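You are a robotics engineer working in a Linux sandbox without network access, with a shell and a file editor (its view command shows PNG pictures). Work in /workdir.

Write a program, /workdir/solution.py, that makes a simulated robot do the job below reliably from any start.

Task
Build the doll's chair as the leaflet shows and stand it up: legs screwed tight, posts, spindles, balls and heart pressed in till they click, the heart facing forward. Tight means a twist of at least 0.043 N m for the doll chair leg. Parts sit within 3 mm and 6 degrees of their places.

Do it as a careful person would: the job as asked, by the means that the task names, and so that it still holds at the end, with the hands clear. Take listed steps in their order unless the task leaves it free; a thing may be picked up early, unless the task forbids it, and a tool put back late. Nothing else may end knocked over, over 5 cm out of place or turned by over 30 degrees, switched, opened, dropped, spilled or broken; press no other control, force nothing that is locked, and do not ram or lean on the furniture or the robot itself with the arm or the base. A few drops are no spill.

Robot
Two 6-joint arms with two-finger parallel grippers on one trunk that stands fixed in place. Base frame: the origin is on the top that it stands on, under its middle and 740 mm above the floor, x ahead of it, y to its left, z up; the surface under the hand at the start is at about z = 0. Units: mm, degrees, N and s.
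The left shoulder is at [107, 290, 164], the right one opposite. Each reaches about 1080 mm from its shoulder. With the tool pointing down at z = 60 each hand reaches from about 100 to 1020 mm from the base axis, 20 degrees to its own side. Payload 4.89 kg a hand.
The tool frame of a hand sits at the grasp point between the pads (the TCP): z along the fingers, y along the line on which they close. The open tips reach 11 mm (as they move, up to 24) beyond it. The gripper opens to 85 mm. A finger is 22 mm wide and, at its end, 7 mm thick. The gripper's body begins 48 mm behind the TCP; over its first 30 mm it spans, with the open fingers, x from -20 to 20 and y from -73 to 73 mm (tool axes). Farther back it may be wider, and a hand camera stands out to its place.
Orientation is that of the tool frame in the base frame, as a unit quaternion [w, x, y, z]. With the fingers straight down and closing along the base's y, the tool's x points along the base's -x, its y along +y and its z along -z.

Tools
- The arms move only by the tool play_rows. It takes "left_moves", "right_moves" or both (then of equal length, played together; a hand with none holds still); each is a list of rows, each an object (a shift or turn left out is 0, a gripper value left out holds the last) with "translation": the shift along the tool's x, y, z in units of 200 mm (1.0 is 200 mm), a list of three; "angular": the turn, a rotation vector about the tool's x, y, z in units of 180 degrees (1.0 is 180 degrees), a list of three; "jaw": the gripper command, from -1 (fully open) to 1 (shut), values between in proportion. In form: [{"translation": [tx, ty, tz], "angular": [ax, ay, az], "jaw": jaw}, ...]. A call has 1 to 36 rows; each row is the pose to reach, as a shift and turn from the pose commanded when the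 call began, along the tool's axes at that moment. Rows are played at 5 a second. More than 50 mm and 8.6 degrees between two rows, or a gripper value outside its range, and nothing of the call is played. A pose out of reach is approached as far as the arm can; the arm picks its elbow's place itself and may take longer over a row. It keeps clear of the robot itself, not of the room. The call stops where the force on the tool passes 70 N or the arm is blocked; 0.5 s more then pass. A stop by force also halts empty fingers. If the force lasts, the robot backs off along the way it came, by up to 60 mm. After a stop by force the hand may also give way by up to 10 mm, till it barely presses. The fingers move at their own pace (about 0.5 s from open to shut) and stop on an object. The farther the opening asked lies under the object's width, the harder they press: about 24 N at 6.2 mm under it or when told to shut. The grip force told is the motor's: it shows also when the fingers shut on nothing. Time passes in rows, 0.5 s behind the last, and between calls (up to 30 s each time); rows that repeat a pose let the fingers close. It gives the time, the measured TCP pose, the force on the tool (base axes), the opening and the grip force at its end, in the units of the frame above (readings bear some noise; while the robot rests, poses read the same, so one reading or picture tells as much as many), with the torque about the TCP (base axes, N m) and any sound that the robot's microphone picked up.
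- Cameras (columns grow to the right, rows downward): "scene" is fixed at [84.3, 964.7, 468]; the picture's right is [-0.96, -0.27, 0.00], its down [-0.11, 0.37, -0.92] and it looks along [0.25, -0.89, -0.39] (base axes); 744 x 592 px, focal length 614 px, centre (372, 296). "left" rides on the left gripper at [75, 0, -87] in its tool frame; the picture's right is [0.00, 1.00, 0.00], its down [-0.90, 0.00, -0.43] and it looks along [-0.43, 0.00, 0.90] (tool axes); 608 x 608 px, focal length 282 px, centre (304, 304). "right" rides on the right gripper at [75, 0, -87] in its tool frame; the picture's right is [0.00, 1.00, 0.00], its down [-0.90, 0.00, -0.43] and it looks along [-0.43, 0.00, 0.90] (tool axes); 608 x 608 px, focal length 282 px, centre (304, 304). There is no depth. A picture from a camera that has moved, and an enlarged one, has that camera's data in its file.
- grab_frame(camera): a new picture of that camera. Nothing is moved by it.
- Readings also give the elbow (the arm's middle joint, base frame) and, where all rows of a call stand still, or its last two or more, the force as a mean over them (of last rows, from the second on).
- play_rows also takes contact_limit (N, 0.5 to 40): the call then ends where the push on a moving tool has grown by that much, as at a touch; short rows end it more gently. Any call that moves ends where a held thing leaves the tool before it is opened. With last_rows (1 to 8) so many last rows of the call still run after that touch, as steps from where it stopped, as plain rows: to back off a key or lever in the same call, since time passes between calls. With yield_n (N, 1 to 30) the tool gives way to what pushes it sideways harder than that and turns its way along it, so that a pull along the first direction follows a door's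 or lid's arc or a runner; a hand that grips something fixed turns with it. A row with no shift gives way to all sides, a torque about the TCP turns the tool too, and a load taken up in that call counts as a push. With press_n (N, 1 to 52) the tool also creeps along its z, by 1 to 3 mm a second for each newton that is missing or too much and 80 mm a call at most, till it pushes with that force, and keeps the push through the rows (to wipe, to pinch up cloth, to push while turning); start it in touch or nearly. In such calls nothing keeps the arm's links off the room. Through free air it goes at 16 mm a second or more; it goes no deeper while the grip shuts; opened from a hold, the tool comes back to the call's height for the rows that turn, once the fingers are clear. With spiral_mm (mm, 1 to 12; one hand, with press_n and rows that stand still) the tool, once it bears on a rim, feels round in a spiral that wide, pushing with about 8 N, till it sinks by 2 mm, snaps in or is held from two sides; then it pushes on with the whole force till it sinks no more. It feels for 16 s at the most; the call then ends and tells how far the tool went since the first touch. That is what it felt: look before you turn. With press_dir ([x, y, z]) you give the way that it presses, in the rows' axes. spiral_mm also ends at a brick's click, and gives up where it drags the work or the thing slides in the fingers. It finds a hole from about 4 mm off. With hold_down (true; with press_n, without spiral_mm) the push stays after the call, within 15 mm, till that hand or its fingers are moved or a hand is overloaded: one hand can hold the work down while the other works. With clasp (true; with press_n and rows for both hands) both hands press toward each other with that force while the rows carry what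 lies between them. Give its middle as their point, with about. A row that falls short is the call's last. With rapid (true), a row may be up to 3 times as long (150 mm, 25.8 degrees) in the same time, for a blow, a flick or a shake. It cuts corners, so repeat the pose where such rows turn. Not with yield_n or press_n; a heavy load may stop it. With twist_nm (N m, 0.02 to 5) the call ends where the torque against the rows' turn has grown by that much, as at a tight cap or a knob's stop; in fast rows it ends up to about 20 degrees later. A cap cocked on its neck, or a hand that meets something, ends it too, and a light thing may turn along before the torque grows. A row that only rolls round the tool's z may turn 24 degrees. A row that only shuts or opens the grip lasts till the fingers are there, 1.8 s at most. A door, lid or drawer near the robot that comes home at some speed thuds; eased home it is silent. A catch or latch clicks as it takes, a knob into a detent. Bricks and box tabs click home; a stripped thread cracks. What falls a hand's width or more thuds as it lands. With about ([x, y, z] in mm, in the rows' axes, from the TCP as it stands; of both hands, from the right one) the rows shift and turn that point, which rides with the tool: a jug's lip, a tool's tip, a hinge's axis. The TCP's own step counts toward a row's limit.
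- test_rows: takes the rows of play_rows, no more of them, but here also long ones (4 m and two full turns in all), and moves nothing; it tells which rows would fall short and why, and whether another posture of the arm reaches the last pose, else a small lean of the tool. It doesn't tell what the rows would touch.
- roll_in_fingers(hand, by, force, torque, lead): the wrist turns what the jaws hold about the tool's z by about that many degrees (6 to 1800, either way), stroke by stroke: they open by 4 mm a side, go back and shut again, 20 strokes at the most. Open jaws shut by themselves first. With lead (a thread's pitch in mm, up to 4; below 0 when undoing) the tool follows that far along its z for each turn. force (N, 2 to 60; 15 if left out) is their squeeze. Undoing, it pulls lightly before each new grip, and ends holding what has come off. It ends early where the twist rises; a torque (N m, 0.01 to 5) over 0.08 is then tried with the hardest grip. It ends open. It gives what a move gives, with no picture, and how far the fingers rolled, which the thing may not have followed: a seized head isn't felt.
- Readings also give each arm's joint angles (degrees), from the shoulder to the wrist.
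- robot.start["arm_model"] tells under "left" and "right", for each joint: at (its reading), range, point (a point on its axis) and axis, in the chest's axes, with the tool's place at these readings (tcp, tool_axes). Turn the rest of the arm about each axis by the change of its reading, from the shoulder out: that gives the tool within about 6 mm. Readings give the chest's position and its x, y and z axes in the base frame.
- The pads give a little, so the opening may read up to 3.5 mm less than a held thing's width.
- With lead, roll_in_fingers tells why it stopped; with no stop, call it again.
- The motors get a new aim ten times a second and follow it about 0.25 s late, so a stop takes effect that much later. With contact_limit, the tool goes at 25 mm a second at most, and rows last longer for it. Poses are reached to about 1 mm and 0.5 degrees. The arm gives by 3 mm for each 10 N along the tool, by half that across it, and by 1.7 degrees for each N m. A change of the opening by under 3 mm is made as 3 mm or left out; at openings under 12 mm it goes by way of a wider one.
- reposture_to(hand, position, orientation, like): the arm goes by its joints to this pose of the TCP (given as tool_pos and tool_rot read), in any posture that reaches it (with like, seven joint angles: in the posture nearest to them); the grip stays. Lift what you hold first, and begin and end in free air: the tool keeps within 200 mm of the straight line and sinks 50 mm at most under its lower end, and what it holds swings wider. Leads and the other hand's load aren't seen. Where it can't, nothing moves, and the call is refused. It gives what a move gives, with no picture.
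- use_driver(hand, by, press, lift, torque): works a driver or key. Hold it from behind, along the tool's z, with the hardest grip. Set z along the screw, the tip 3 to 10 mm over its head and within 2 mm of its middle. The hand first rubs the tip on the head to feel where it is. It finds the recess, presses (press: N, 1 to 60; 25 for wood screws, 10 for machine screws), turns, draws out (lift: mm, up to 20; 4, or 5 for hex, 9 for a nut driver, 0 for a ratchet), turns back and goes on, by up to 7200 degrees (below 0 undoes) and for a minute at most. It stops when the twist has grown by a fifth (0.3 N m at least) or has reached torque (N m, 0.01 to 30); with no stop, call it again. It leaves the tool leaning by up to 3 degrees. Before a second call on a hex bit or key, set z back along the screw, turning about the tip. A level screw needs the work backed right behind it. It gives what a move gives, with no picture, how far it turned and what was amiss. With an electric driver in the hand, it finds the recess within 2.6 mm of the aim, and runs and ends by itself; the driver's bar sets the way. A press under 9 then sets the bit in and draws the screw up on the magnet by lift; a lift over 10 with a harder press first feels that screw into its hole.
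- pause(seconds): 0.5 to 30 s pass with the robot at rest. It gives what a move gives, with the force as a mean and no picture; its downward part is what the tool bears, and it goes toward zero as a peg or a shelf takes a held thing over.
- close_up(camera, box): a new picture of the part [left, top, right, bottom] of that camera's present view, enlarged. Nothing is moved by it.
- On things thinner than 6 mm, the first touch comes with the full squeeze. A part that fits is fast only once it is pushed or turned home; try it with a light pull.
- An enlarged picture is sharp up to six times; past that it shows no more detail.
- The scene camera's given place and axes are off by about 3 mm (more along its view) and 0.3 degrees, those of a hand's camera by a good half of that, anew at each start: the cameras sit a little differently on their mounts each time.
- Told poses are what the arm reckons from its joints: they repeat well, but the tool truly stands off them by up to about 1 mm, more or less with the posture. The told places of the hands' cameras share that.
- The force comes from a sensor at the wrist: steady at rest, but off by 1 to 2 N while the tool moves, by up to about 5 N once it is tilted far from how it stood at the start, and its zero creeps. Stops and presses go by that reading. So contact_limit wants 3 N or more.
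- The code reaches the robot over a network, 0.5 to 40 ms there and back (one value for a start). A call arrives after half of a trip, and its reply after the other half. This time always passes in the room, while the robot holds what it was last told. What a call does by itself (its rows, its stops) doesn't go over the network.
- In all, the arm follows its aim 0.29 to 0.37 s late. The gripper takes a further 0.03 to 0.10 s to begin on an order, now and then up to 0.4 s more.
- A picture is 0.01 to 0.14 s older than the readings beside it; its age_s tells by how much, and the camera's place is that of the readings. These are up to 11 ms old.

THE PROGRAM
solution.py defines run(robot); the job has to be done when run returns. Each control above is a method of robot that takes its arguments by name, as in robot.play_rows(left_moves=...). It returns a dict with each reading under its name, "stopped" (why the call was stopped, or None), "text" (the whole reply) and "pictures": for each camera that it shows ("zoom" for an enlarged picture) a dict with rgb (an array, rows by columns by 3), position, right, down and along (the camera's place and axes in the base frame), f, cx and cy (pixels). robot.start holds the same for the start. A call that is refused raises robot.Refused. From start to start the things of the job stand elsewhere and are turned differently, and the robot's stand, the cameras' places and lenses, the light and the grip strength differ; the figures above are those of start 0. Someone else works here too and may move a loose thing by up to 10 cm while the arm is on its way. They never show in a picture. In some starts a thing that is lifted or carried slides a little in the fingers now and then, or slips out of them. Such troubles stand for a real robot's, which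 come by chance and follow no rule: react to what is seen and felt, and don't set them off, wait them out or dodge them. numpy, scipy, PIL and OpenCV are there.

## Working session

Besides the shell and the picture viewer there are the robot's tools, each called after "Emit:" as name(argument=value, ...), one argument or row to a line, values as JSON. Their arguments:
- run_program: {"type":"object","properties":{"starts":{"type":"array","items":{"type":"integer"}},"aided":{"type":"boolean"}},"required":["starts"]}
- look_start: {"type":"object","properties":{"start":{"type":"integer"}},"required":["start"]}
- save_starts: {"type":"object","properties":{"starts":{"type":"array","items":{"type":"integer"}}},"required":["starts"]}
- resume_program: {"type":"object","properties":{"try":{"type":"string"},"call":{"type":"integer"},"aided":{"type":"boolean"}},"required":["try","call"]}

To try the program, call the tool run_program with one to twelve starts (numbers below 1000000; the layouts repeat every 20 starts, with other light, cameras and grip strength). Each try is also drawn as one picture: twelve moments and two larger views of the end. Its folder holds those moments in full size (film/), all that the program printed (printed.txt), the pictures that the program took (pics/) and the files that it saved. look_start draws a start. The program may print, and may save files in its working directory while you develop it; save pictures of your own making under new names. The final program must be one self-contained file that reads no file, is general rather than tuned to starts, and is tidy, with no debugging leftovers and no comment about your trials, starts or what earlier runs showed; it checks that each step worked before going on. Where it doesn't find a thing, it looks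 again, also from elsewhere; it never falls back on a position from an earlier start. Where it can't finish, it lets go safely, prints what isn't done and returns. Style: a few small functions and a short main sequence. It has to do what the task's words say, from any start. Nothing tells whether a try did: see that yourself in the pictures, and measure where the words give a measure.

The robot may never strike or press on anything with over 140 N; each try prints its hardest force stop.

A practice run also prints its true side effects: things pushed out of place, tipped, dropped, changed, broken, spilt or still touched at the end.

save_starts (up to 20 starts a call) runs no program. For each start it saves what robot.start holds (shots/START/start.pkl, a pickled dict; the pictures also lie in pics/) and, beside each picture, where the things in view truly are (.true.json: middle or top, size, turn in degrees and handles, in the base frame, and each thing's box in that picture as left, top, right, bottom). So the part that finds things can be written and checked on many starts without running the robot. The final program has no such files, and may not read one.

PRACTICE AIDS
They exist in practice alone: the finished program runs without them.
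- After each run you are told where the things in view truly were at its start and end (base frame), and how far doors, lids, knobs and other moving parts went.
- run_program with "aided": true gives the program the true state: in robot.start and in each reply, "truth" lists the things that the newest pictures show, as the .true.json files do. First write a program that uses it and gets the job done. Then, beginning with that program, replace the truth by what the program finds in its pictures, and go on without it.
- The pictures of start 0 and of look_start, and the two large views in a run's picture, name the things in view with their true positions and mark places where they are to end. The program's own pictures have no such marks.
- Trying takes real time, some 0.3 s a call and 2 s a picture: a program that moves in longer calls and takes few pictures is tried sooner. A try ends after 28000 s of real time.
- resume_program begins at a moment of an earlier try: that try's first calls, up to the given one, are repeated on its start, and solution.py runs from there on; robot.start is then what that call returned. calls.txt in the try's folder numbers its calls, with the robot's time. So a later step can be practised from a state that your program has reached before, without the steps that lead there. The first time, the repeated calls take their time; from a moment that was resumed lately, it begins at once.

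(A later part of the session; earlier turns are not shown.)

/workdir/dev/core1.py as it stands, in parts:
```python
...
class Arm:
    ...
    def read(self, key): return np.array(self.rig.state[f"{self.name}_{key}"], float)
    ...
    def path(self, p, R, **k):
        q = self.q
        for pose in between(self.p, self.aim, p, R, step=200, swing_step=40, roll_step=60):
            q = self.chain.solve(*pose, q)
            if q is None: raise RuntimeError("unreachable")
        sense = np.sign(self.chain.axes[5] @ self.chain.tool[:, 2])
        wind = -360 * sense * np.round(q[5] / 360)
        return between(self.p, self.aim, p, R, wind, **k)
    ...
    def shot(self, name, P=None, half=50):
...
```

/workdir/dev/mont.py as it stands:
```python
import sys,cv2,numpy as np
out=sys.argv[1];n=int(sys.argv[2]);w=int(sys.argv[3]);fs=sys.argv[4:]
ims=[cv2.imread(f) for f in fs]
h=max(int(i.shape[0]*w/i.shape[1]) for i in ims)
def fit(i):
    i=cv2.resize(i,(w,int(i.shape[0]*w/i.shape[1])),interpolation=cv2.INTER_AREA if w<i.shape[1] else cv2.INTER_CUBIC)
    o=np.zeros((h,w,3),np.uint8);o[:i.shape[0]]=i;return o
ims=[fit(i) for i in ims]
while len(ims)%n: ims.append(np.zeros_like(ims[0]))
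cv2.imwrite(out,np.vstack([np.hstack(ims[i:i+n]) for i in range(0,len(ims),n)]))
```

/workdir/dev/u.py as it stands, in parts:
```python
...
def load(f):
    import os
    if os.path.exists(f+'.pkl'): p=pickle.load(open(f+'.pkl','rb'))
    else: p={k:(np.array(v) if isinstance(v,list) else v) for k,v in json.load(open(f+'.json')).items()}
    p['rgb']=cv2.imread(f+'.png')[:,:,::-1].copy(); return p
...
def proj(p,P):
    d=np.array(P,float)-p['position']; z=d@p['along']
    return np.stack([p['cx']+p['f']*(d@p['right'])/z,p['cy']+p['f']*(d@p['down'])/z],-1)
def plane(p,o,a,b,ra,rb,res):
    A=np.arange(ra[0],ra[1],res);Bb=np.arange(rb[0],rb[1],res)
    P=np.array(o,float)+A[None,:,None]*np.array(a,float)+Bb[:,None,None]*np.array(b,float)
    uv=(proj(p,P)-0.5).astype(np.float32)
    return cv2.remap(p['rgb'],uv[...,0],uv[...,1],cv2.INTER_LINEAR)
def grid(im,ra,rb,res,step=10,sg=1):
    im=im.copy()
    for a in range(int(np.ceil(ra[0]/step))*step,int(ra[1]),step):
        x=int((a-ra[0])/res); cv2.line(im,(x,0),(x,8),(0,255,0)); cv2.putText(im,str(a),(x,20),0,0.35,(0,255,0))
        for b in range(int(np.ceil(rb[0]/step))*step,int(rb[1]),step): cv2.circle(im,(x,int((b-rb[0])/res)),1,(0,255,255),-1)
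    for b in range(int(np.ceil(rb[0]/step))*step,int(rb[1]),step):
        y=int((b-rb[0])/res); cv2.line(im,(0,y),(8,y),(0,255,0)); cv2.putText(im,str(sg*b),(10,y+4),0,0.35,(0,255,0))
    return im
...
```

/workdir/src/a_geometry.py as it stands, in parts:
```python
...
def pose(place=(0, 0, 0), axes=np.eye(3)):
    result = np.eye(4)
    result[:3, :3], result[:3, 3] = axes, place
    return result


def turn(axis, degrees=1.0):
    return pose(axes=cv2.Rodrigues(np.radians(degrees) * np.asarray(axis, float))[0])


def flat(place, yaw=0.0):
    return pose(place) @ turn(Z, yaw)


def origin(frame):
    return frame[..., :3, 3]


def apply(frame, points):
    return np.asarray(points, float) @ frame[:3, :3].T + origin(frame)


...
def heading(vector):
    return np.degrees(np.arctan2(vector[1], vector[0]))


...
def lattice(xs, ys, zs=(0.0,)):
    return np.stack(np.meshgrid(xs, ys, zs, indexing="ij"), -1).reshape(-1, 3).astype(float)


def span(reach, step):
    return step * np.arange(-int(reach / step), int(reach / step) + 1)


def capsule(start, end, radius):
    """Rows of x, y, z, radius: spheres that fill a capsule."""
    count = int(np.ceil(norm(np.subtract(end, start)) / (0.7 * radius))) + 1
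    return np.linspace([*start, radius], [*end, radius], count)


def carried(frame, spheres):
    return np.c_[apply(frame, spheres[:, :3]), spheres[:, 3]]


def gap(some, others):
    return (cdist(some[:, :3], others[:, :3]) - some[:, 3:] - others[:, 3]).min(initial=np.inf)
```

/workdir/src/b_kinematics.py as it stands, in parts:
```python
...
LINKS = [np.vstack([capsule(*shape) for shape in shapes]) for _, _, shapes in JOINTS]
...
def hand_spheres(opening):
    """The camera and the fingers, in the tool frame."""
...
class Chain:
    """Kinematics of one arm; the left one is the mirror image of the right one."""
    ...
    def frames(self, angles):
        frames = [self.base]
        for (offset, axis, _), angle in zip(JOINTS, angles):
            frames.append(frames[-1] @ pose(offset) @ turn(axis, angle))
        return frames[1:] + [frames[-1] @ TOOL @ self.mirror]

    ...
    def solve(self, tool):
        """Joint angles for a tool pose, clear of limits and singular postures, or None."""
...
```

```bash
cd /workdir; cat > dev/t2.py <<'E'
exec(open('/workdir/src/a_geometry.py').read()+open('/workdir/src/b_kinematics.py').read())
import pickle,re
out,s=pickle.load(open('/workdir/runs/016_start6/tests.pkl','rb'))
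c=Chain(s['arm_model']['right'],s['chest position']);cl=Chain(s['arm_model']['left'],s['chest position'])
def body(c,q,op): 
    F=c.frames(q); return [carried(f,l) for f,l in zip(F,LINKS+[hand_spheres(op)])]
Lb=np.vstack(body(cl,np.array(s['left_joint angles'])[Chain.TURNING],85))
res=[]
for tag,Ts,t in out:
    q=c.solve(Ts[1]); B=body(c,q,85); own=np.vstack(B[:2])
    m=re.search(r'row 2: (.*?); short by ([\d.]+)',t)
    ok='every' in t
    if tag=='self': res.append((round(gap(np.vstack(B[5:]),own)),round(gap(B[5],own)),round(gap(B[6][:5],own)),round(gap(B[6][5:],own)),'ok' if ok else (m.group(2) if m else t[:60])))
    else: print(np.round(origin(Ts[1])),round(heading(-Ts[1][:3,0])),'pole',round(gap(np.vstack(B[2:]),capsule((0,0,0),(0,0,1000),5)))+5,'left',round(gap(np.vstack(B),Lb)),'ok' if ok else (m.groups()[0][-12:],m.group(2)) if m else t[:80]) if not ok or gap(np.vstack(B[2:]),capsule((0,0,0),(0,0,1000),5))<35 or gap(np.vstack(B),Lb)<40 else 0
print([r for r in sorted(res) if -8<r[0]<32 or (r[0]>=32 and r[-1]!='ok')])
E
python3 dev/t2.py; python3 - <<'E'
import sys;sys.path.insert(0,'/workdir/dev')
import u,cv2,numpy as np,pickle
ims=[]
for i in (0,19):
    p=pickle.load(open(f'/workdir/shots/{i}/start.pkl','rb'))['pictures']['scene']; p={k:np.array(v) for k,v in p.items()}
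    ims.append(u.grid(np.clip(u.plane(p,[0,0,0],[1,0,0],[0,0,-1],(-160,160),(-400,20),0.7)*2.0,0,255).astype(np.uint8),(-160,160),(-400,20),0.7,40,-1))
cv2.imwrite('/workdir/dev/m.jpg',np.hstack(ims)[:,:,::-1])
E
```

```text
[ 61.  -3. 250.] 151 pole 17 left 170 ok
[104. -55.  34.] 9 pole 39 left 210 ok
[139. 197.  34.] 155 pole 96 left -21 ('he other arm', '76.0')
[167. 227. 104.] 22 pole 122 left -63 ('he other arm', '77.0')
[125. 250.  34.] 31 pole 84 left -74 ('he other arm', '119.0')
[ 69. 270.  34.] 26 pole 84 left -49 ('he other arm', '200.0')
[ 66. 228. 250.] 98 pole 85 left -41 ('he other arm', '155.0')
[ 72. 181. 104.] -14 pole 45 left -21 ('he other arm', '175.0')
[ 64. -90.  34.] 60 pole 40 left 270 ok
[ 84. 163. 250.] -73 pole 37 left -19 ('he other arm', '95.0')
[134. 145.  34.] 33 pole 61 left 30 ok
[140. 191.  34.] 88 pole 93 left -16 ('he other arm', '59.0')
[157. 190. 250.] 6 pole 104 left -12 ('he other arm', '39.0')
[ 64. -69. 250.] -29 pole -4 left 235 ok
[  65. -101.   34.] -39 pole 16 left 258 ok
[ 91. 184. 104.] 129 pole 57 left -22 ('he other arm', '111.0')
[ 77. -60. 250.] 71 pole 24 left 236 ok
[ 89. -63. 250.] -106 pole 35 left 189 ok
[ 84.  -2. 104.] 22 pole 0 left 153 ok
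[86. -1. 34.] 52 pole 32 left 178 ("robot's body", '10.0')
[120. 146. 250.] -75 pole 51 left -20 ('he other arm', '23.0')
[167. 220.  34.] 122 pole 95 left -33 ('he other arm', '68.0')
[163. 282. 250.] 101 pole 118 left -52 ('he other arm', '83.0')
[ 95. 238. 104.] -69 pole 106 left -56 ('he other arm', '146.0')
[ 61. 138. 104.] -45 pole 4 left 22 ('he other arm', '151.0')
[117. 265.  34.] 109 pole 77 left -86 ('he other arm', '135.0')
[ 97.  58. 104.] 25 pole 0 left 94 ok
[ 96. 204. 250.] -47 pole 76 left -23 ('he other arm', '129.0')
[125. 109. 104.] 167 pole 43 left 31 ok
[157. 300. 250.] 77 pole 104 left -49 ('he other arm', '86.0')
[ 94. 133. 250.] -13 pole 25 left 28 ok
[110. 120. 104.] -82 pole 33 left -4 ('he other arm', '69.0')
[ 91. 280. 104.] -8 pole 101 left -78 right hand would fall short: row 1, 2 (row 1: the arm would meet the other arm; 
[(-7, 44, 77, -7, '31.0'), (-6, 34, 56, -6, '34.0'), (-5, 52, 94, -5, '28.0'), (-3, 34, -3, 0, '13.0'), (-2, 57, -2, 52, '9.0'), (-1, 34, 14, -1, '30.0'), (-1, 42, 23, -1, '23.0'), (-1, 43, 27, -1, '23.0'), (4, 56, 71, 4, '20.0'), (4, 63, 103, 4, '5.0'), (5, 33, 77, 5, '19.0'), (5, 52, 90, 5, '16.0'), (5, 72, 83, 5, '11.0'), (6, 45, 66, 6, '21.0'), (6, 62, 58, 6, '16.0'), (7, 41, 88, 7, '11.0'), (7, 46, 7, 14, 'ok'), (8, 45, 8, 12, 'ok'), (8, 47, 8, 34, 'ok'), (8, 51, 21, 8, '16.0'), (8, 74, 69, 8, 'ok'), (10, 60, 107, 10, 'ok'), (11, 54, 22, 11, '9.0'), (11, 71, 11, 68, 'ok'), (13, 47, 78, 13, '20.0'), (14, 63, 37, 14, '5.0'), (15, 54, 84, 15, '13.0'), (16, 32, 85, 16, '5.0'), (17, 22, 76, 17, '13.0'), (20, 53, 100, 20, 'ok'), (21, 48, 25, 21, '8.0'), (22, 76, 122, 22, 'ok'), (23, 23, 78, 30, '21.0'), (23, 35, 86, 23, '9.0'), (23, 73, 87, 23, 'ok'), (25, 49, 101, 25, 'ok'), (25, 61, 66, 25, 'ok'), (25, 75, 44, 25, 'ok'),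 (25, 83, 60, 25, 'ok'), (26, 55, 104, 26, 'ok'), (28, 54, 88, 28, '4.0'), (28, 70, 28, 39, 'ok'), (28, 86, 64, 28, 'ok'), (29, 42, 95, 29, 'ok'), (29, 65, 38, 29, 'ok'), (30, 42, 96, 30, 'ok'), (30, 65, 34, 30, 'ok'), (30, 77, 51, 30, 'ok'), (47, 47, 101, 65, '23.0')]
```

View /workdir/dev/m.jpg

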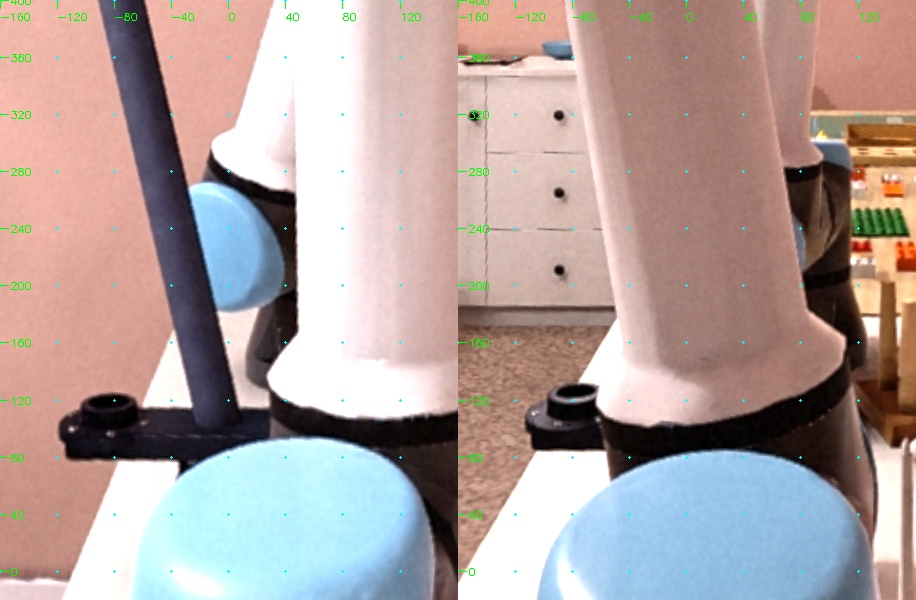

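```bash
cd /workdir; ls runs/003_start9/*.png runs/004_start9/*.png runs/012_start9/*.png runs/013_start9/*.png runs/014_start9/*.png runs/011_start9/*.png | tr '\n' ' '; python3 dev/mont.py dev/m.jpg 4 450 runs/004_start9/{a0,a1,b1}.png runs/012_start9/{p0,p3,h}.png runs/013_start9/{tops,rail2}.png runs/014_start9/{s63,s0,t63,t0}.png
```

```text
runs/003_start9/ball.png runs/003_start9/film.png runs/003_start9/heart.png runs/003_start9/l0.png runs/003_start9/l1.png runs/003_start9/leaf.png runs/003_start9/leaf00.png runs/003_start9/leaf01.png runs/003_start9/leaf02.png runs/003_start9/leaf03.png runs/003_start9/leaf04.png runs/003_start9/leaf05.png runs/003_start9/leaf06.png runs/003_start9/leaf07.png runs/003_start9/leaf08.png runs/003_start9/leaf09.png runs/003_start9/leaf10.png runs/003_start9/leaf11.png runs/003_start9/legs.png runs/003_start9/r1.png runs/003_start9/rods.png runs/003_start9/s0.png runs/004_start9/a0.png runs/004_start9/a1.png runs/004_start9/b0.png runs/004_start9/b1.png runs/004_start9/b2.png runs/004_start9/b3.png runs/004_start9/film.png runs/011_start9/film.png runs/011_start9/l0.png runs/011_start9/l1.png runs/011_start9/l2.png runs/011_start9/r0.png runs/011_start9/r1.png runs/011_start9/r2.png runs/012_start9/film.png runs/012_start9/h.png runs/012_start9/p0.png runs/012_start9/p1.png runs/012_start9/p2.png runs/012_start9/p3.png runs/012_start9/p4.png runs/012_start9/p5.png runs/012_start9/p6.png runs/013_start9/film.png runs/013_start9/p6.png runs/013_start9/rail0.png runs/013_start9/rail1.png runs/013_start9/rail2.png runs/013_start9/rail2l.png runs/013_start9/rail3.png runs/013_start9/rail3l.png runs/013_start9/tops.png runs/013_start9/tops2.png runs/014_start9/film.png runs/014_start9/s-63.png runs/014_start9/s0.png runs/014_start9/s63.png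 runs/014_start9/t-63.png runs/014_start9/t0.png runs/014_start9/t63.png 
```

View /workdir/dev/m.jpg

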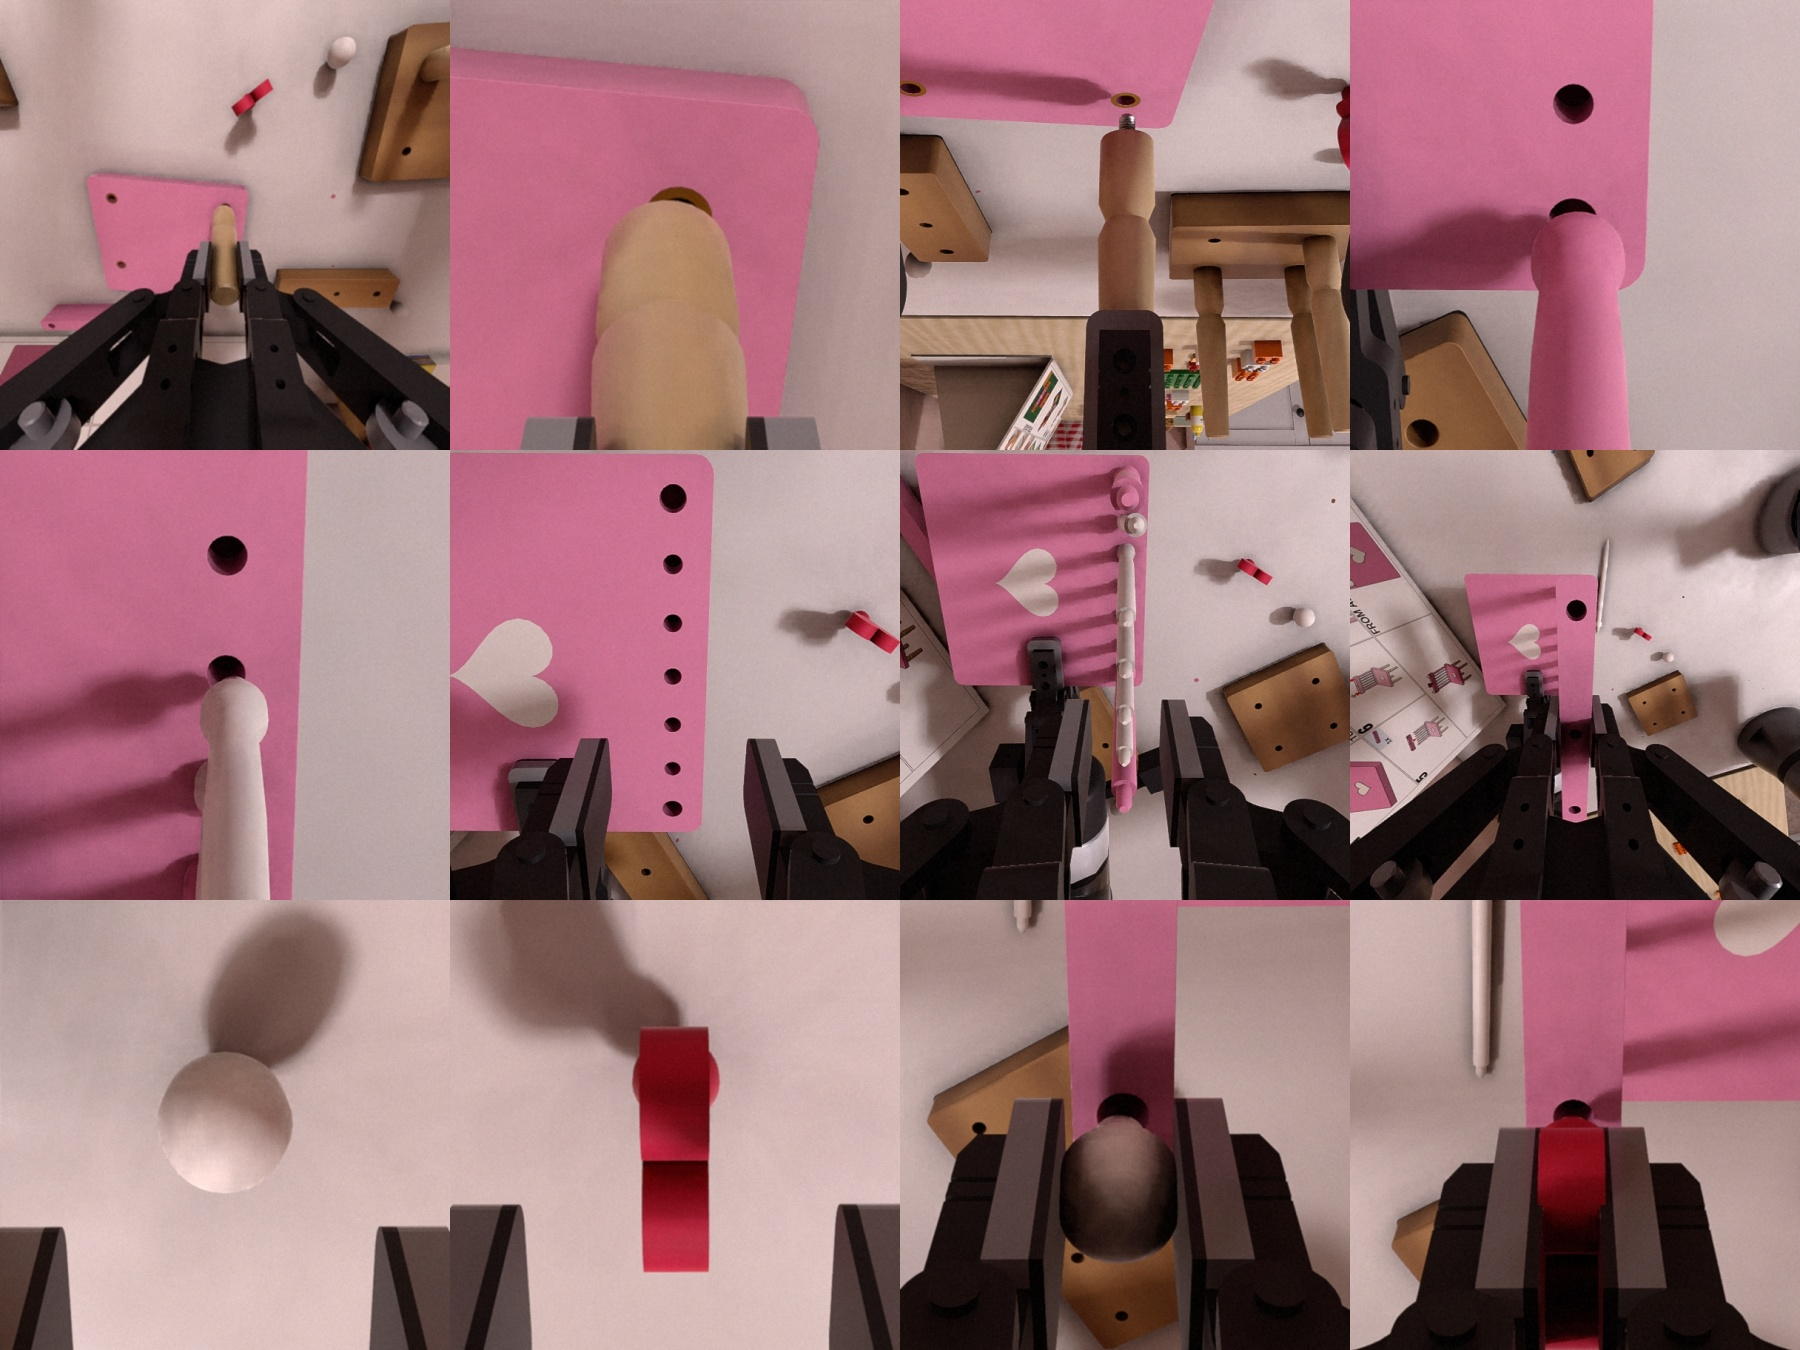

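```bash
cd /workdir; python3 - <<'E'
import sys;sys.path.insert(0,'/workdir/dev')
import u,cv2,numpy as np,pickle,json
T=json.load(open('shots/9/pics/000_scene.true.json'))['things']
def side(f,c,ra,rb,res,step,gain=1.3,a=None):
    p=u.load(f); d=np.array(c[:2])-p['position'][:2]; d/=np.linalg.norm(d)
    print(f,np.round(p['position']),c,np.degrees(np.arctan2(p['position'][2]-c[2],np.linalg.norm(np.array(c[:2])-p['position'][:2]))))
    im=u.plane(p,[c[0],c[1],0],[d[1],-d[0],0] if a is None else a,[0,0,-1],ra,rb,res)
    return u.grid(np.clip(im*gain,0,255).astype(np.uint8),ra,rb,res,step,-1)[:900]
ims=[]
legs=[t['centre'] for t in T if 'leg' in t['name']]
posts=[t['centre'] for t in T if 'post' in t['name']]
sp=[t['centre'] for t in T if 'spindle' in t['name']]
h=[t for t in T if 'heart' in t['name']][0]
b=[t['centre'] for t in T if 'ball' in t['name']]
print(b,h)
p=u.load('runs/013_start9/rail2l'); print([(t['name'],t['centre']) for t in p['truth'] if 'post' in t['name']])
p=u.load('runs/004_start9/b1'); print([(t['name'],t['centre']) for t in (p.get('truth') or []) if 'leg' in t['name']])
ims.append(side('runs/003_start9/legs',legs[3],(-20,20),(-162,0),0.18,10))
ims.append(side('runs/003_start9/rods',posts[0],(-20,20),(-162,0),0.18,10))
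ims.append(side('runs/003_start9/rods',sp[0],(-20,20),(-162,0),0.18,10))
ims.append(side('runs/003_start9/heart',h['centre'],(-22,22),(-54,9),0.07,5,a=[np.cos(np.radians(h['yaw'])),np.sin(np.radians(h['yaw'])),0]))
ims.append(side('runs/003_start9/ball',min(b),(-15,15),(-54,9),0.07,5))
cv2.imwrite('dev/m.jpg',np.hstack(ims)[:,:,::-1])
E
```

```text
[[224.0, 125.0, 13.0], [484.0, 260.0, 13.0]] {'name': 'wooden heart', 'centre': [254.0, 59.0, 19.0], 'size': [32.0, 12.0, 38.0], 'yaw': -56.0, 'tilt': 0, 'foot_top_z': [0.0, 38.0], 'box': [285, 322, 304, 336]}
[('chair back post', [375.0, 56.0, 179.0]), ('chair back post', [318.0, -56.0, 179.0])]
[]
runs/003_start9/legs [394. 268. 306.] [293.0, 196.0, 65.0] 62.91500747929213
runs/003_start9/rods [ 454. -242.  317.] [238.0, -182.0, 81.0] 46.48207803136731
runs/003_start9/rods [ 454. -242.  317.] [240.0, -227.0, 79.0] 47.989752636172874
runs/003_start9/heart [395. 159. 216.] [254.0, 59.0, 19.0] 48.685430326742534
runs/003_start9/ball [395. 159. 216.] [224.0, 125.0, 13.0] 49.28936209860462
```

View /workdir/dev/m.jpg

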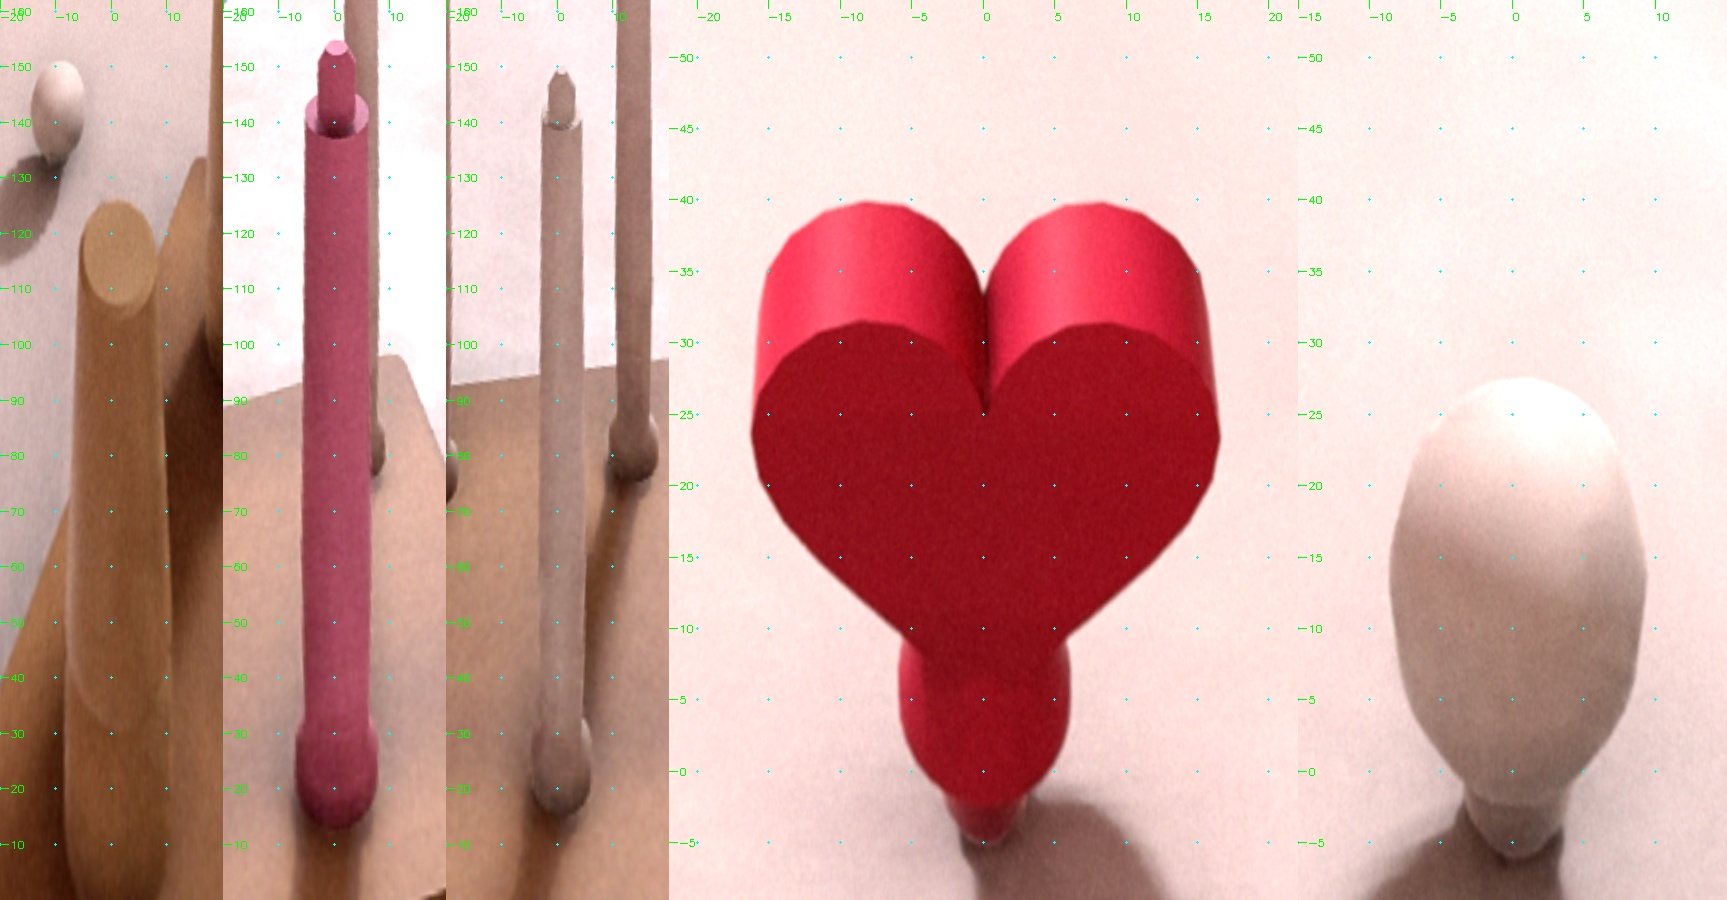

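```bash
cd /workdir; python3 - <<'E'
import sys;sys.path.insert(0,'/workdir/dev')
import u,cv2,numpy as np,glob,collections
S=collections.defaultdict(list)
for d in sorted(glob.glob('runs/015_start*')):
    med=[]
    for f in sorted(glob.glob(d+'/s[0-5][ab].png')):
        p=u.load(f[:-4]); L=np.log(cv2.GaussianBlur(p['rgb'].astype(np.float32),(0,0),1)+8); m=np.median(L.reshape(-1,3),0)
        if f[-7:-4] in('s2a','s4b'): med.append(np.round([m[0]-m[1],m[2]-m[1],m[1]],2))
        for t in p['truth']:
            c=np.array(t['centre']); k=t['name'].split()[-1]
            c[2]+={'seat':9,'rail':10,'finial':4,'heart':4}.get(k,0)
            if k=='rail': c[:2]+=30*np.array([np.cos(np.radians(t['yaw'])),np.sin(np.radians(t['yaw']))])
            x,y=u.proj(p,c).astype(int)
            if 0<=x<608 and 0<=y<608: l=L[y,x]; S[k].append([l[0]-l[1],l[2]-l[1],l[0]-m[0],l[0]-l[1]-m[0]+m[1],l[2]-l[1]-m[2]+m[1]])
    print(d[-7:],med)
for k,v in S.items():
    print(k,len(v),*[np.round(c,2) for c in np.percentile(v,[3,10,50,90,97],axis=0).T])
E
```

```text
_start0 [array([0.18, 0.04, 4.57], dtype=float32), array([0.21, 0.01, 4.76], dtype=float32)]
start12 [array([ 0.16, -0.03,  4.72], dtype=float32), array([ 0.17, -0.04,  4.78], dtype=float32)]
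start13 [array([ 0.2 , -0.1 ,  4.68], dtype=float32), array([ 0.16, -0.06,  4.73], dtype=float32)]
start15 [array([ 0.17, -0.01,  4.86], dtype=float32), array([ 0.18, -0.04,  4.95], dtype=float32)]
start19 [array([ 0.18, -0.  ,  4.75], dtype=float32), array([0.19, 0.01, 4.68], dtype=float32)]
_start3 [array([0.15, 0.01, 4.83], dtype=float32), array([ 0.15, -0.  ,  4.89], dtype=float32)]
_start4 [array([ 0.26, -0.05,  4.56], dtype=float32), array([0.25, 0.05, 4.76], dtype=float32)]
_start5 [array([ 0.18, -0.06,  4.64], dtype=float32), array([ 0.21, -0.06,  4.82], dtype=float32)]
seat 51 [0.56 0.56 0.6  0.74 0.79] [0.19 0.2  0.25 0.27 0.28] [-0.1   0.02  0.16  0.24  0.29] [0.27 0.3  0.39 0.49 0.58] [0.13 0.17 0.24 0.28 0.3 ]
rail 45 [0.54 0.55 0.6  0.78 0.86] [0.18 0.19 0.24 0.27 0.28] [-0.18 -0.15  0.15  0.26  0.3 ] [0.27 0.29 0.39 0.55 0.6 ] [0.13 0.17 0.24 0.27 0.31]
leg 143 [0.21 0.26 0.39 0.51 0.56] [-0.66 -0.6  -0.41 -0.26 -0.2 ] [-0.78 -0.58 -0.35 -0.02  0.14] [-0.03  0.02  0.14  0.26  0.3 ] [-0.66 -0.58 -0.38 -0.11 -0.03]
finial 80 [0.09 0.11 0.17 0.27 0.36] [-0.17 -0.13 -0.07 -0.01  0.01] [-0.44 -0.25  0.08  0.23  0.27] [-0.18 -0.15 -0.06  0.03  0.08] [-0.19 -0.13 -0.03  0.1   0.16]
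heart 44 [1.3  1.46 1.75 1.95 2.  ] [0.05 0.13 0.29 0.46 0.47] [-0.68 -0.62 -0.29 -0.06  0.03] [1.04 1.27 1.48 1.71 1.8 ] [0.09 0.15 0.35 0.49 0.51]
bundle 1 [0.27 0.27 0.27 0.27 0.27] [-0.76 -0.76 -0.76 -0.76 -0.76] [-0.2 -0.2 -0.2 -0.2 -0.2] [0.11 0.11 0.11 0.11 0.11] [-0.58 -0.58 -0.58 -0.58 -0.58]
post 74 [0.35 0.61 0.72 0.91 0.95] [-0.02  0.12  0.2   0.25  0.28] [-0.51 -0.41 -0.13  0.09  0.14] [0.15 0.41 0.52 0.67 0.77] [-0.    0.12  0.23  0.28  0.29]
spindle 162 [0.12 0.14 0.25 0.35 0.37] [-0.21 -0.17 -0.09 -0.03 -0.01] [-0.38 -0.35 -0.13  0.14  0.28] [-0.11 -0.06  0.04  0.16  0.19] [-0.15 -0.13 -0.07 -0.    0.02]
axle 1 [0.3 0.3 0.3 0.3 0.3] [-0.3 -0.3 -0.3 -0.3 -0.3] [0.2 0.2 0.2 0.2 0.2] [0.04 0.04 0.04 0.04 0.04] [-0.23 -0.23 -0.23 -0.23 -0.23]
holder 1 [0.46 0.46 0.46 0.46 0.46] [-0.47 -0.47 -0.47 -0.47 -0.47] [-0.19 -0.19 -0.19 -0.19 -0.19] [0.24 0.24 0.24 0.24 0.24] [-0.44 -0.44 -0.44 -0.44 -0.44]
leaflet 2 [0.15 0.15 0.15 0.15 0.15] [-0.03 -0.02 -0.02 -0.02 -0.02] [-0.02 -0.01  0.02  0.05  0.06] [-0.15 -0.15 -0.1  -0.05 -0.05] [-0.15 -0.14 -0.1  -0.06 -0.05]
```

```bash
cd /workdir; cat > src/c_kit.py <<'E'
# ---------------------------------------------------------------- the kit

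TINTS = {  # log(red / green), log(blue / green)
    "white": (0.2, -0.05), "pink": (0.66, 0.22), "wood": (0.45, -0.45), "red": (1.6, 0.28), "blue": (-0.4, 0.4),
}


def lathe(*profile):
    """Points on a turned shape, from pairs of height and radius."""
    angles = np.radians(np.arange(0, 360, 10))
    return np.vstack([np.c_[r * np.cos(angles), r * np.sin(angles), np.full(36, h)] for h, r in profile])


def bead(height, radius):
    return lathe(*((height + radius * np.sin(a), radius * np.cos(a)) for a in np.radians(span(85, 10))))


def slab(xs, ys, zs, radius):
    points = lattice(xs, ys, zs)
    return np.c_[points, np.full(len(points), radius)]


@dataclass(eq=False)
class Kind:
    """A sort of part. Its frame has z along the peg and starts at the peg's tip."""

    name: str
    count: int
    tint: str
    outline: np.ndarray  # points whose hull shows as its outline
    probes: np.ndarray  # points that show its tint
    bulk: np.ndarray  # spheres that fill it
    rest: float  # height of its frame where it waits
    grip: float = 0  # height at which the pads take it,
    depth: float = 0  # and how far beyond the TCP
    width: float = 0  # thickness between the pads
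    peg: float = 0  # how far it sinks to be home,
    entry: float = 0  # and how far it must sink freely to be in its hole
    round: bool = True


LOBES = [apply(pose((x, 0, 30)) @ turn(X, 90), lathe((-4, 8), (4, 8))) for x in (-8, 8)]
SEAT = Kind("seat", 1, "pink", lattice((-76, 76), (-68, 68), (-9, 9)), lattice((-32, 32), (-45, 35)),
            slab(span(66, 13), span(58, 14), [0], 11), 9, width=18, round=False)
LEG = Kind("leg", 4, "wood", lathe((10, 9), (25, 9.5), (48, 9.5), (110, 7)), lattice([0], [0], (50, 80, 105)),
           capsule((0, 0, 16), (0, 0, 104), 9), 10, grip=94, width=17, peg=10, entry=3.5)
POST = Kind("post", 2, "pink", lathe((12, 6), (130, 5.8)), lattice([0], [0], (50, 90, 125)),
            capsule((0, 0, 14), (0, 0, 136), 6), 10, grip=118, width=12, peg=10, entry=3.5)
SPINDLE = Kind("spindle", 5, "white", lathe((12, 4), (130, 3.8)), lattice([0], [0], (50, 90, 125)),
               capsule((0, 0, 14), (0, 0, 134), 4), 10, grip=118, width=8, peg=10, entry=3.5)
RAIL = Kind("top rail", 1, "pink", lattice((-76, 76), (-8, 8), (0, 28)), lattice((-48, -20, 20, 48), [0], [20]),
            slab(span(68, 8.5), [0], (9, 20), 9), 0, grip=14, depth=13, width=16, peg=12, entry=9, round=False)
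BALL = Kind("ball", 2, "white", bead(17, 9), lattice((-4, 4), (-4, 4), [17]),
            slab([0], [0], [17], 9), 0, grip=17, depth=17, width=18, peg=8, entry=3)
HEART = Kind("heart", 1, "red", np.vstack(LOBES + [lathe((8, 6))]), lattice((-8, 0, 8), [0], [26]),
             slab(span(12, 6), [0], (24, 33), 5), 0, grip=28, depth=12, width=8, peg=8, entry=3, round=False)
KINDS = (SEAT, LEG, POST, SPINDLE, RAIL, BALL, HEART)

# The seat's frame: its middle, x along the row of holes, y to the back, z up once it stands.
RINGS = lattice((-55, 55), (30, -48), [-9])
ROW = lattice(span(63, 21), [58], [9])
RAIL_HOLES = lattice((-63, 63, 0), [0], [28])
RAIL_PLACE = np.array([0, 58, 129])
STANDING = 109
OVER = turn(Y, 180)


@dataclass(eq=False)
class Part:
    kind: Kind
    frame: np.ndarray


E
cat > src/d_vision.py <<'E'
# ---------------------------------------------------------------- seeing


class Picture:
    def __init__(self, shot, correction):
        self.told = pose(shot["position"], np.c_[shot["right"], shot["down"], shot["along"]])
        self.camera = self.told @ correction
        self.focal, self.centre = shot["f"], np.array([shot["cx"], shot["cy"]]) - 0.5
        self.rgb = np.ascontiguousarray(shot["rgb"], np.uint8)
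        self.light = np.log(self.rgb.astype(np.float32) + 8)
        smooth = cv2.GaussianBlur(self.light, (0, 0), 1)
        chroma = smooth[..., [0, 2]] - smooth[..., [1]]
        tints = cdist(chroma.reshape(-1, 2), list(TINTS.values())).argmin(1).reshape(chroma.shape[:2])
        self.tints = np.where(smooth.max(-1) > 3.6, tints, -1)
        self.edge_maps = {}

    def project(self, points):
        local = apply(inv(self.camera), points)
        return self.centre + self.focal * local[..., :2] / np.maximum(local[..., 2:], 1)

    def rays(self, pixels):
        return np.c_[(pixels - self.centre) / self.focal, np.ones(len(pixels))] @ self.camera[:3, :3].T

    def shows(self, points):
        pixels = self.project(points)
        return np.all((pixels > 3) & (pixels < np.array(self.rgb.shape[1::-1]) - 4), axis=-1)

    def sample(self, image, points):
        pixels = np.rint(self.project(points)).clip(0, np.array(image.shape[1::-1]) - 1).astype(int)
        return image[pixels[..., 1], pixels[..., 0]]

    def tinted(self, tint, points):
        return self.sample(self.tints, points) == list(TINTS).index(tint)

    def edges(self, blur):
        """Edges as complex numbers of twice their angle, near 1 in size whatever their contrast."""
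        level = int(np.clip(np.round(np.log2(blur)), 0, 4))
        if level not in self.edge_maps:
            smooth = cv2.GaussianBlur(self.light, (0, 0), 2**level)
            down, right = np.gradient(smooth * 2**level, axis=(0, 1))
            power = cv2.dilate((right**2 + down**2).sum(-1), np.ones((2 * 2**level + 1,) * 2))
            self.edge_maps[level] = np.pad((((right + 1j * down) ** 2).sum(-1) / (power + 0.02**2))[1:-1, 1:-1], 1)
        return self.edge_maps[level]

    def rim(self, cloud, count):
        """Points spread along a shape's outline, and the edges to expect at them."""
        pixels = self.project(cloud)
        loop = cv2.convexHull(pixels.astype(np.float32), returnPoints=False).ravel()
        loop = np.r_[loop, loop[0]]
        sides = np.diff(pixels[loop], axis=0) @ [1, 1j]
        run = np.r_[0, np.cumsum(abs(sides))]
        side, share = np.divmod(np.interp((np.arange(count) + 0.5) * run[-1] / count, run, range(len(run))), 1)
        side = side.astype(int)
        points = cloud[loop[side]] + (cloud[loop[side + 1]] - cloud[loop[side]]) * share[:, None]
        return points, -np.exp(2j * np.angle(sides[side]))

    def match(self, outline, frames, slack, count=48):
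        """How well the outline shows, up to 1, at each of some neighbouring frames."""
        middle = frames[len(frames) // 2]
        points, expected = self.rim(apply(middle, outline), count)
        edges = self.edges(slack * self.focal / norm(points.mean(0) - origin(self.camera)))
        return (self.sample(edges, spread(frames, apply(inv(middle), points))) / expected).real.mean(-1)


def spread(frames, points):
    return points @ frames[:, :3, :3].transpose(0, 2, 1) + origin(frames)[:, None]


def motions(steps):
    """Poses from rows of a shift and a rotation vector."""
    frames = np.tile(np.eye(4), (len(steps), 1, 1))
    frames[:, :3, 3], frames[:, :3, :3] = steps[:, :3], Rotation.from_rotvec(steps[:, 3:], degrees=True).as_matrix()
    return frames


def refine(picture, outlines, frame, reach):
    """The frame at which the outlines show best, and how well. reach: three shifts and three turns."""
    reach, slack = np.array(reach, float), max(reach[:3]) / 10
    steps = np.array(list(product(*(np.linspace(-r, r, 13) if r else [0] for r in reach))))
    while True:
        frames = frame @ motions(steps)
        scores = np.mean([picture.match(outline, frames, slack, 72) for outline in outlines], axis=0)
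        frame = frames[scores.argmax()]
        if slack < 0.06:
            return frame, scores.max()
        steps, slack = steps / 4, slack / 4


def rate(pictures, kind, frames):
    """How well several pictures agree that a part is at each of some neighbouring frames."""
    probes = spread(frames, kind.probes)
    total, views = np.zeros(len(frames)), np.zeros(len(frames))
    for picture in pictures:
        shown = picture.shows(probes).all(-1)
        weight = shown * picture.tinted(kind.tint, probes).mean(-1)
        if weight.any():
            total += weight * picture.match(kind.outline, frames, 1.5)
        views += shown
    return total / (views + 0.5)


def scan(pictures, kind, area, attitudes, count):
    """The best places, with their rating, for a sort of part within an area (low and high corner)."""
    middle = kind.probes.mean(0)
    cells = lattice(*(np.arange(low, high, 2) for low, high in np.transpose(area)[:2]), [apply(attitudes[0], middle)[2]])
    shown = np.array([picture.shows(cells) for picture in pictures])
    votes = shown & np.array([picture.tinted(kind.tint, cells) for picture in pictures])
    cells = cells[votes.sum(0) > 0.49 * shown.sum(0)]
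    tiles = (cells[:, :2] // 40) @ [1000, 1]
    found = []
    for tile, attitude in product(np.unique(tiles), attitudes):
        frames = np.tile(attitude, (np.sum(tiles == tile), 1, 1))
        frames[:, :3, 3] += cells[tiles == tile] - apply(attitude, middle)
        ratings = rate(pictures, kind, frames)
        found += [(ratings[i], frames[i]) for i in np.flatnonzero(ratings > 0.15)]
    best = []
    for rating, frame in sorted(found, key=lambda item: -item[0]):
        if len(best) < count and all(gap(carried(frame, kind.bulk), carried(f, kind.bulk)) > 0 for _, f in best):
            best.append((rating, frame))
    return best


E
cat > dev/lib.py <<'E'
import glob,sys,pickle,time
sys.path.insert(0,'/workdir/dev')
import u
exec(''.join(open(f).read() for f in sorted(glob.glob('/workdir/src/*.py'))))
np.set_printoptions(precision=2,suppress=True,linewidth=200)
def P(f): 
    d=u.load(f); p=Picture(d,np.eye(4)); p.d=d; return p
E
cat > dev/t3.py <<'E'
from lib import *
for d in sorted(glob.glob('/workdir/runs/015_start*')):
    if sys.argv[1:] and d.split('start')[1] not in sys.argv[1:]: continue
    pics=[P(f[:-4]) for f in sorted(glob.glob(d+'/s[0-5][ab].png'))]
    T={(t['name'],tuple(t['centre'])):t for p in pics for t in p.d['truth']}
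    print(d,[(t['name'],t['centre'],t['size']) for t in T.values() if 'chair' not in t['name'] and 'heart' not in t['name'] or 'leaf' in t['name'] or 'holder' in t['name']])
    for kind,key in zip(KINDS,'seat leg post spindle rail finial heart'.split()):
        t0=time.time(); size=np.ptp(kind.outline[:,0])
        att=[flat(kind.rest*Z,y) for y in ([0] if kind.round else np.arange(0,180,400/size))]
        r=scan(pics,kind,[(80,-380),(620,680)],att,kind.count+2)
        tr=np.array([k[1] for k in T if key in k[0]]).reshape(-1,3)
        print('  ',key,f'{time.time()-t0:.0f}s',' '.join(f"{s:.2f}/{cdist([origin(f)[:2]],tr[:,:2]).min(initial=999):.0f}"+('' if cdist([origin(f)[:2]],tr[:,:2]).min(initial=999)<6 else str(origin(f)[:2].astype(int))) for s,f in r))
E
cd dev; (python3 t3.py 0 3 4 5 > o1.txt & python3 t3.py 12 13 15 19 > o2.txt; wait); cat o1.txt o2.txt
```

```text
/workdir/runs/015_start0 [('doll wagon body', [305.0, -651.0, 28.0], [272.0, 110.0, 56.0]), ('craft stick bundle', [615.0, 398.0, 57.0], [60.0, 60.0, 114.0]), ('wagon axle', [418.0, -352.0, 21.0], [18.0, 18.0, 163.0]), ('spindle holder', [304.0, -122.0, 10.0], [170.0, 90.0, 20.0]), ('chair leaflet', [576.0, 56.0, 133.0], [420.0, 193.0, 265.0])]
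   seat 16s 0.48/2
   leg 1s 0.41/1 0.36/1 0.32/584[ 368 -312] 0.29/563[ 368 -290] 0.29/1 0.23/604[ 368 -332]
   post 1s 0.42/3 0.40/2 0.16/14[326 -62]
   spindle 3s 0.49/1 0.45/286[150 202] 0.44/281[158 200] 0.41/1 0.38/293[142 206] 0.36/2 0.33/579[224 522]
   rail 16s 0.57/1 0.22/160[284 156] 0.22/97[302  14]
   finial 3s 0.41/2 0.28/506[ 418 -276] 0.27/483[ 374 -276] 0.26/242[218 528]
   heart 0s 0.36/2
/workdir/runs/015_start3 []
   seat 18s 0.46/3
   leg 1s 0.42/1 0.41/1 0.34/1 0.33/1 0.21/589[ 412 -356] 0.20/569[ 410 -336]
   post 1s 0.42/1 0.42/2
   spindle 3s 0.47/324[158 202] 0.45/328[144 206] 0.44/322[166 200] 0.38/320[146 198] 0.37/316[154 194] 0.36/320[174 198] 0.34/4
   rail 17s 0.49/2 0.28/196[342  68] 0.24/207[460 106]
   finial 4s 0.43/1 0.22/185[106 468] 0.22/257[124 604] 0.21/544[ 468 -328]
   heart 0s 0.41/1
/workdir/runs/015_start4 []
   seat 18s 0.40/2
   leg 2s 0.32/3 0.29/309[184 -86] 0.28/613[ 368 -360] 0.28/3 0.26/306[148 -82] 0.25/289[188 -66]
   post 0s 0.38/1 0.35/2 0.23/13[184 -72] 0.19/16[ 170 -152]
   spindle 2s 0.47/2 0.39/238[156 202] 0.38/236[142 202] 0.36/736[314 678] 0.35/246[138 212] 0.34/237[164 200] 0.34/529[182 492]
   rail 17s 0.47/3 0.35/26[400  20] 0.22/166[260  20]
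   finial 3s 0.36/3 0.31/4 0.25/138[102 468] 0.23/253[ 372 -326]
   heart 0s 0.38/3
/workdir/runs/015_start5 []
   seat 18s 0.43/2
   leg 1s 0.50/3 0.39/2 0.39/3 0.30/4 0.23/601[ 352 -262] 0.23/665[ 352 -326]
   post 1s 0.47/2 0.31/3
   spindle 2s 0.49/226[148 200] 0.47/218[162 196] 0.40/2 0.37/78[140 -74] 0.37/4 0.36/216[154 192] 0.35/144[ 254 -292]
   rail 18s 0.29/7[188 114] 0.29/147[340 128] 0.24/265[456 154]
   finial 3s 0.27/3 0.22/3 0.20/250[ 426 -278] 0.20/240[ 470 -272]
   heart 0s 0.31/2
/workdir/runs/015_start12 []
   seat 18s 0.45/1
   leg 1s 0.40/0 0.39/1 0.32/1 0.22/641[ 350 -280] 0.20/26[282 382] 0.18/497[ 368 -136]
   post 0s 0.44/3 0.40/5
   spindle 3s 0.50/5 0.49/5 0.45/4 0.43/268[142 200] 0.42/3 0.41/260[150 196] 0.40/253[158 194]
   rail 17s 0.55/7[486 152] 0.29/158[376 258] 0.20/109[380 118]
   finial 3s 0.29/1 0.29/1 0.27/531[ 468 -220] 0.27/526[ 422 -224]
   heart 0s 0.33/1
/workdir/runs/015_start13 []
   seat 15s 0.49/1
   leg 1s 0.39/1 0.37/1 0.33/2 0.32/1 0.23/18[230 424] 0.17/460[388   8]
   post 1s 0.35/2 0.32/2
   spindle 3s 0.39/1 0.35/4 0.35/4 0.34/4 0.34/4 0.31/302[ 542 -280] 0.30/175[550  -8]
   rail 15s 0.37/4 0.25/276[462 290] 0.19/162[336 294]
   finial 3s 0.27/6 0.26/1 0.21/880[ 454 -268] 0.20/741[ 468 -122]
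   heart 0s 0.38/0
/workdir/runs/015_start15 []
   seat 16s 0.49/1
   leg 1s 0.37/1 0.32/1 0.28/0 0.21/620[ 408 -336] 0.21/430[ 384 -148] 0.20/6
   post 1s 0.42/2 0.31/0 0.18/180[542   8]
   spindle 3s 0.52/1 0.48/0 0.46/2 0.45/392[158 202] 0.44/401[148 206] 0.44/386[166 200] 0.43/1
   rail 16s 0.42/3 0.26/150[314  38] 0.26/277[438   8]
   finial 3s 0.30/2 0.30/535[ 470 -328] 0.25/2 0.23/250[106 468]
   heart 1s 0.37/2
/workdir/runs/015_start19 []
   seat 18s 0.50/3
   leg 1s 0.36/2 0.23/3 0.21/34[182 196] 0.19/437[ 222 -208] 0.18/596[ 256 -364] 0.17/359[ 162 -134]
   post 0s 0.36/3 0.35/4 0.18/14[ 244 -238] 0.17/16[ 238 -222]
   spindle 3s 0.36/362[142 214] 0.36/2 0.34/830[308 666] 0.34/842[308 678] 0.34/2 0.33/698[196 548] 0.32/341[ 552 -242]
   rail 16s 0.57/3 0.26/54[342 -12] 0.20/169[220  -4]
   finial 3s 0.32/546[ 324 -380] 0.32/559[ 368 -380] 0.31/3 0.23/2
   heart 0s 0.42/3
```

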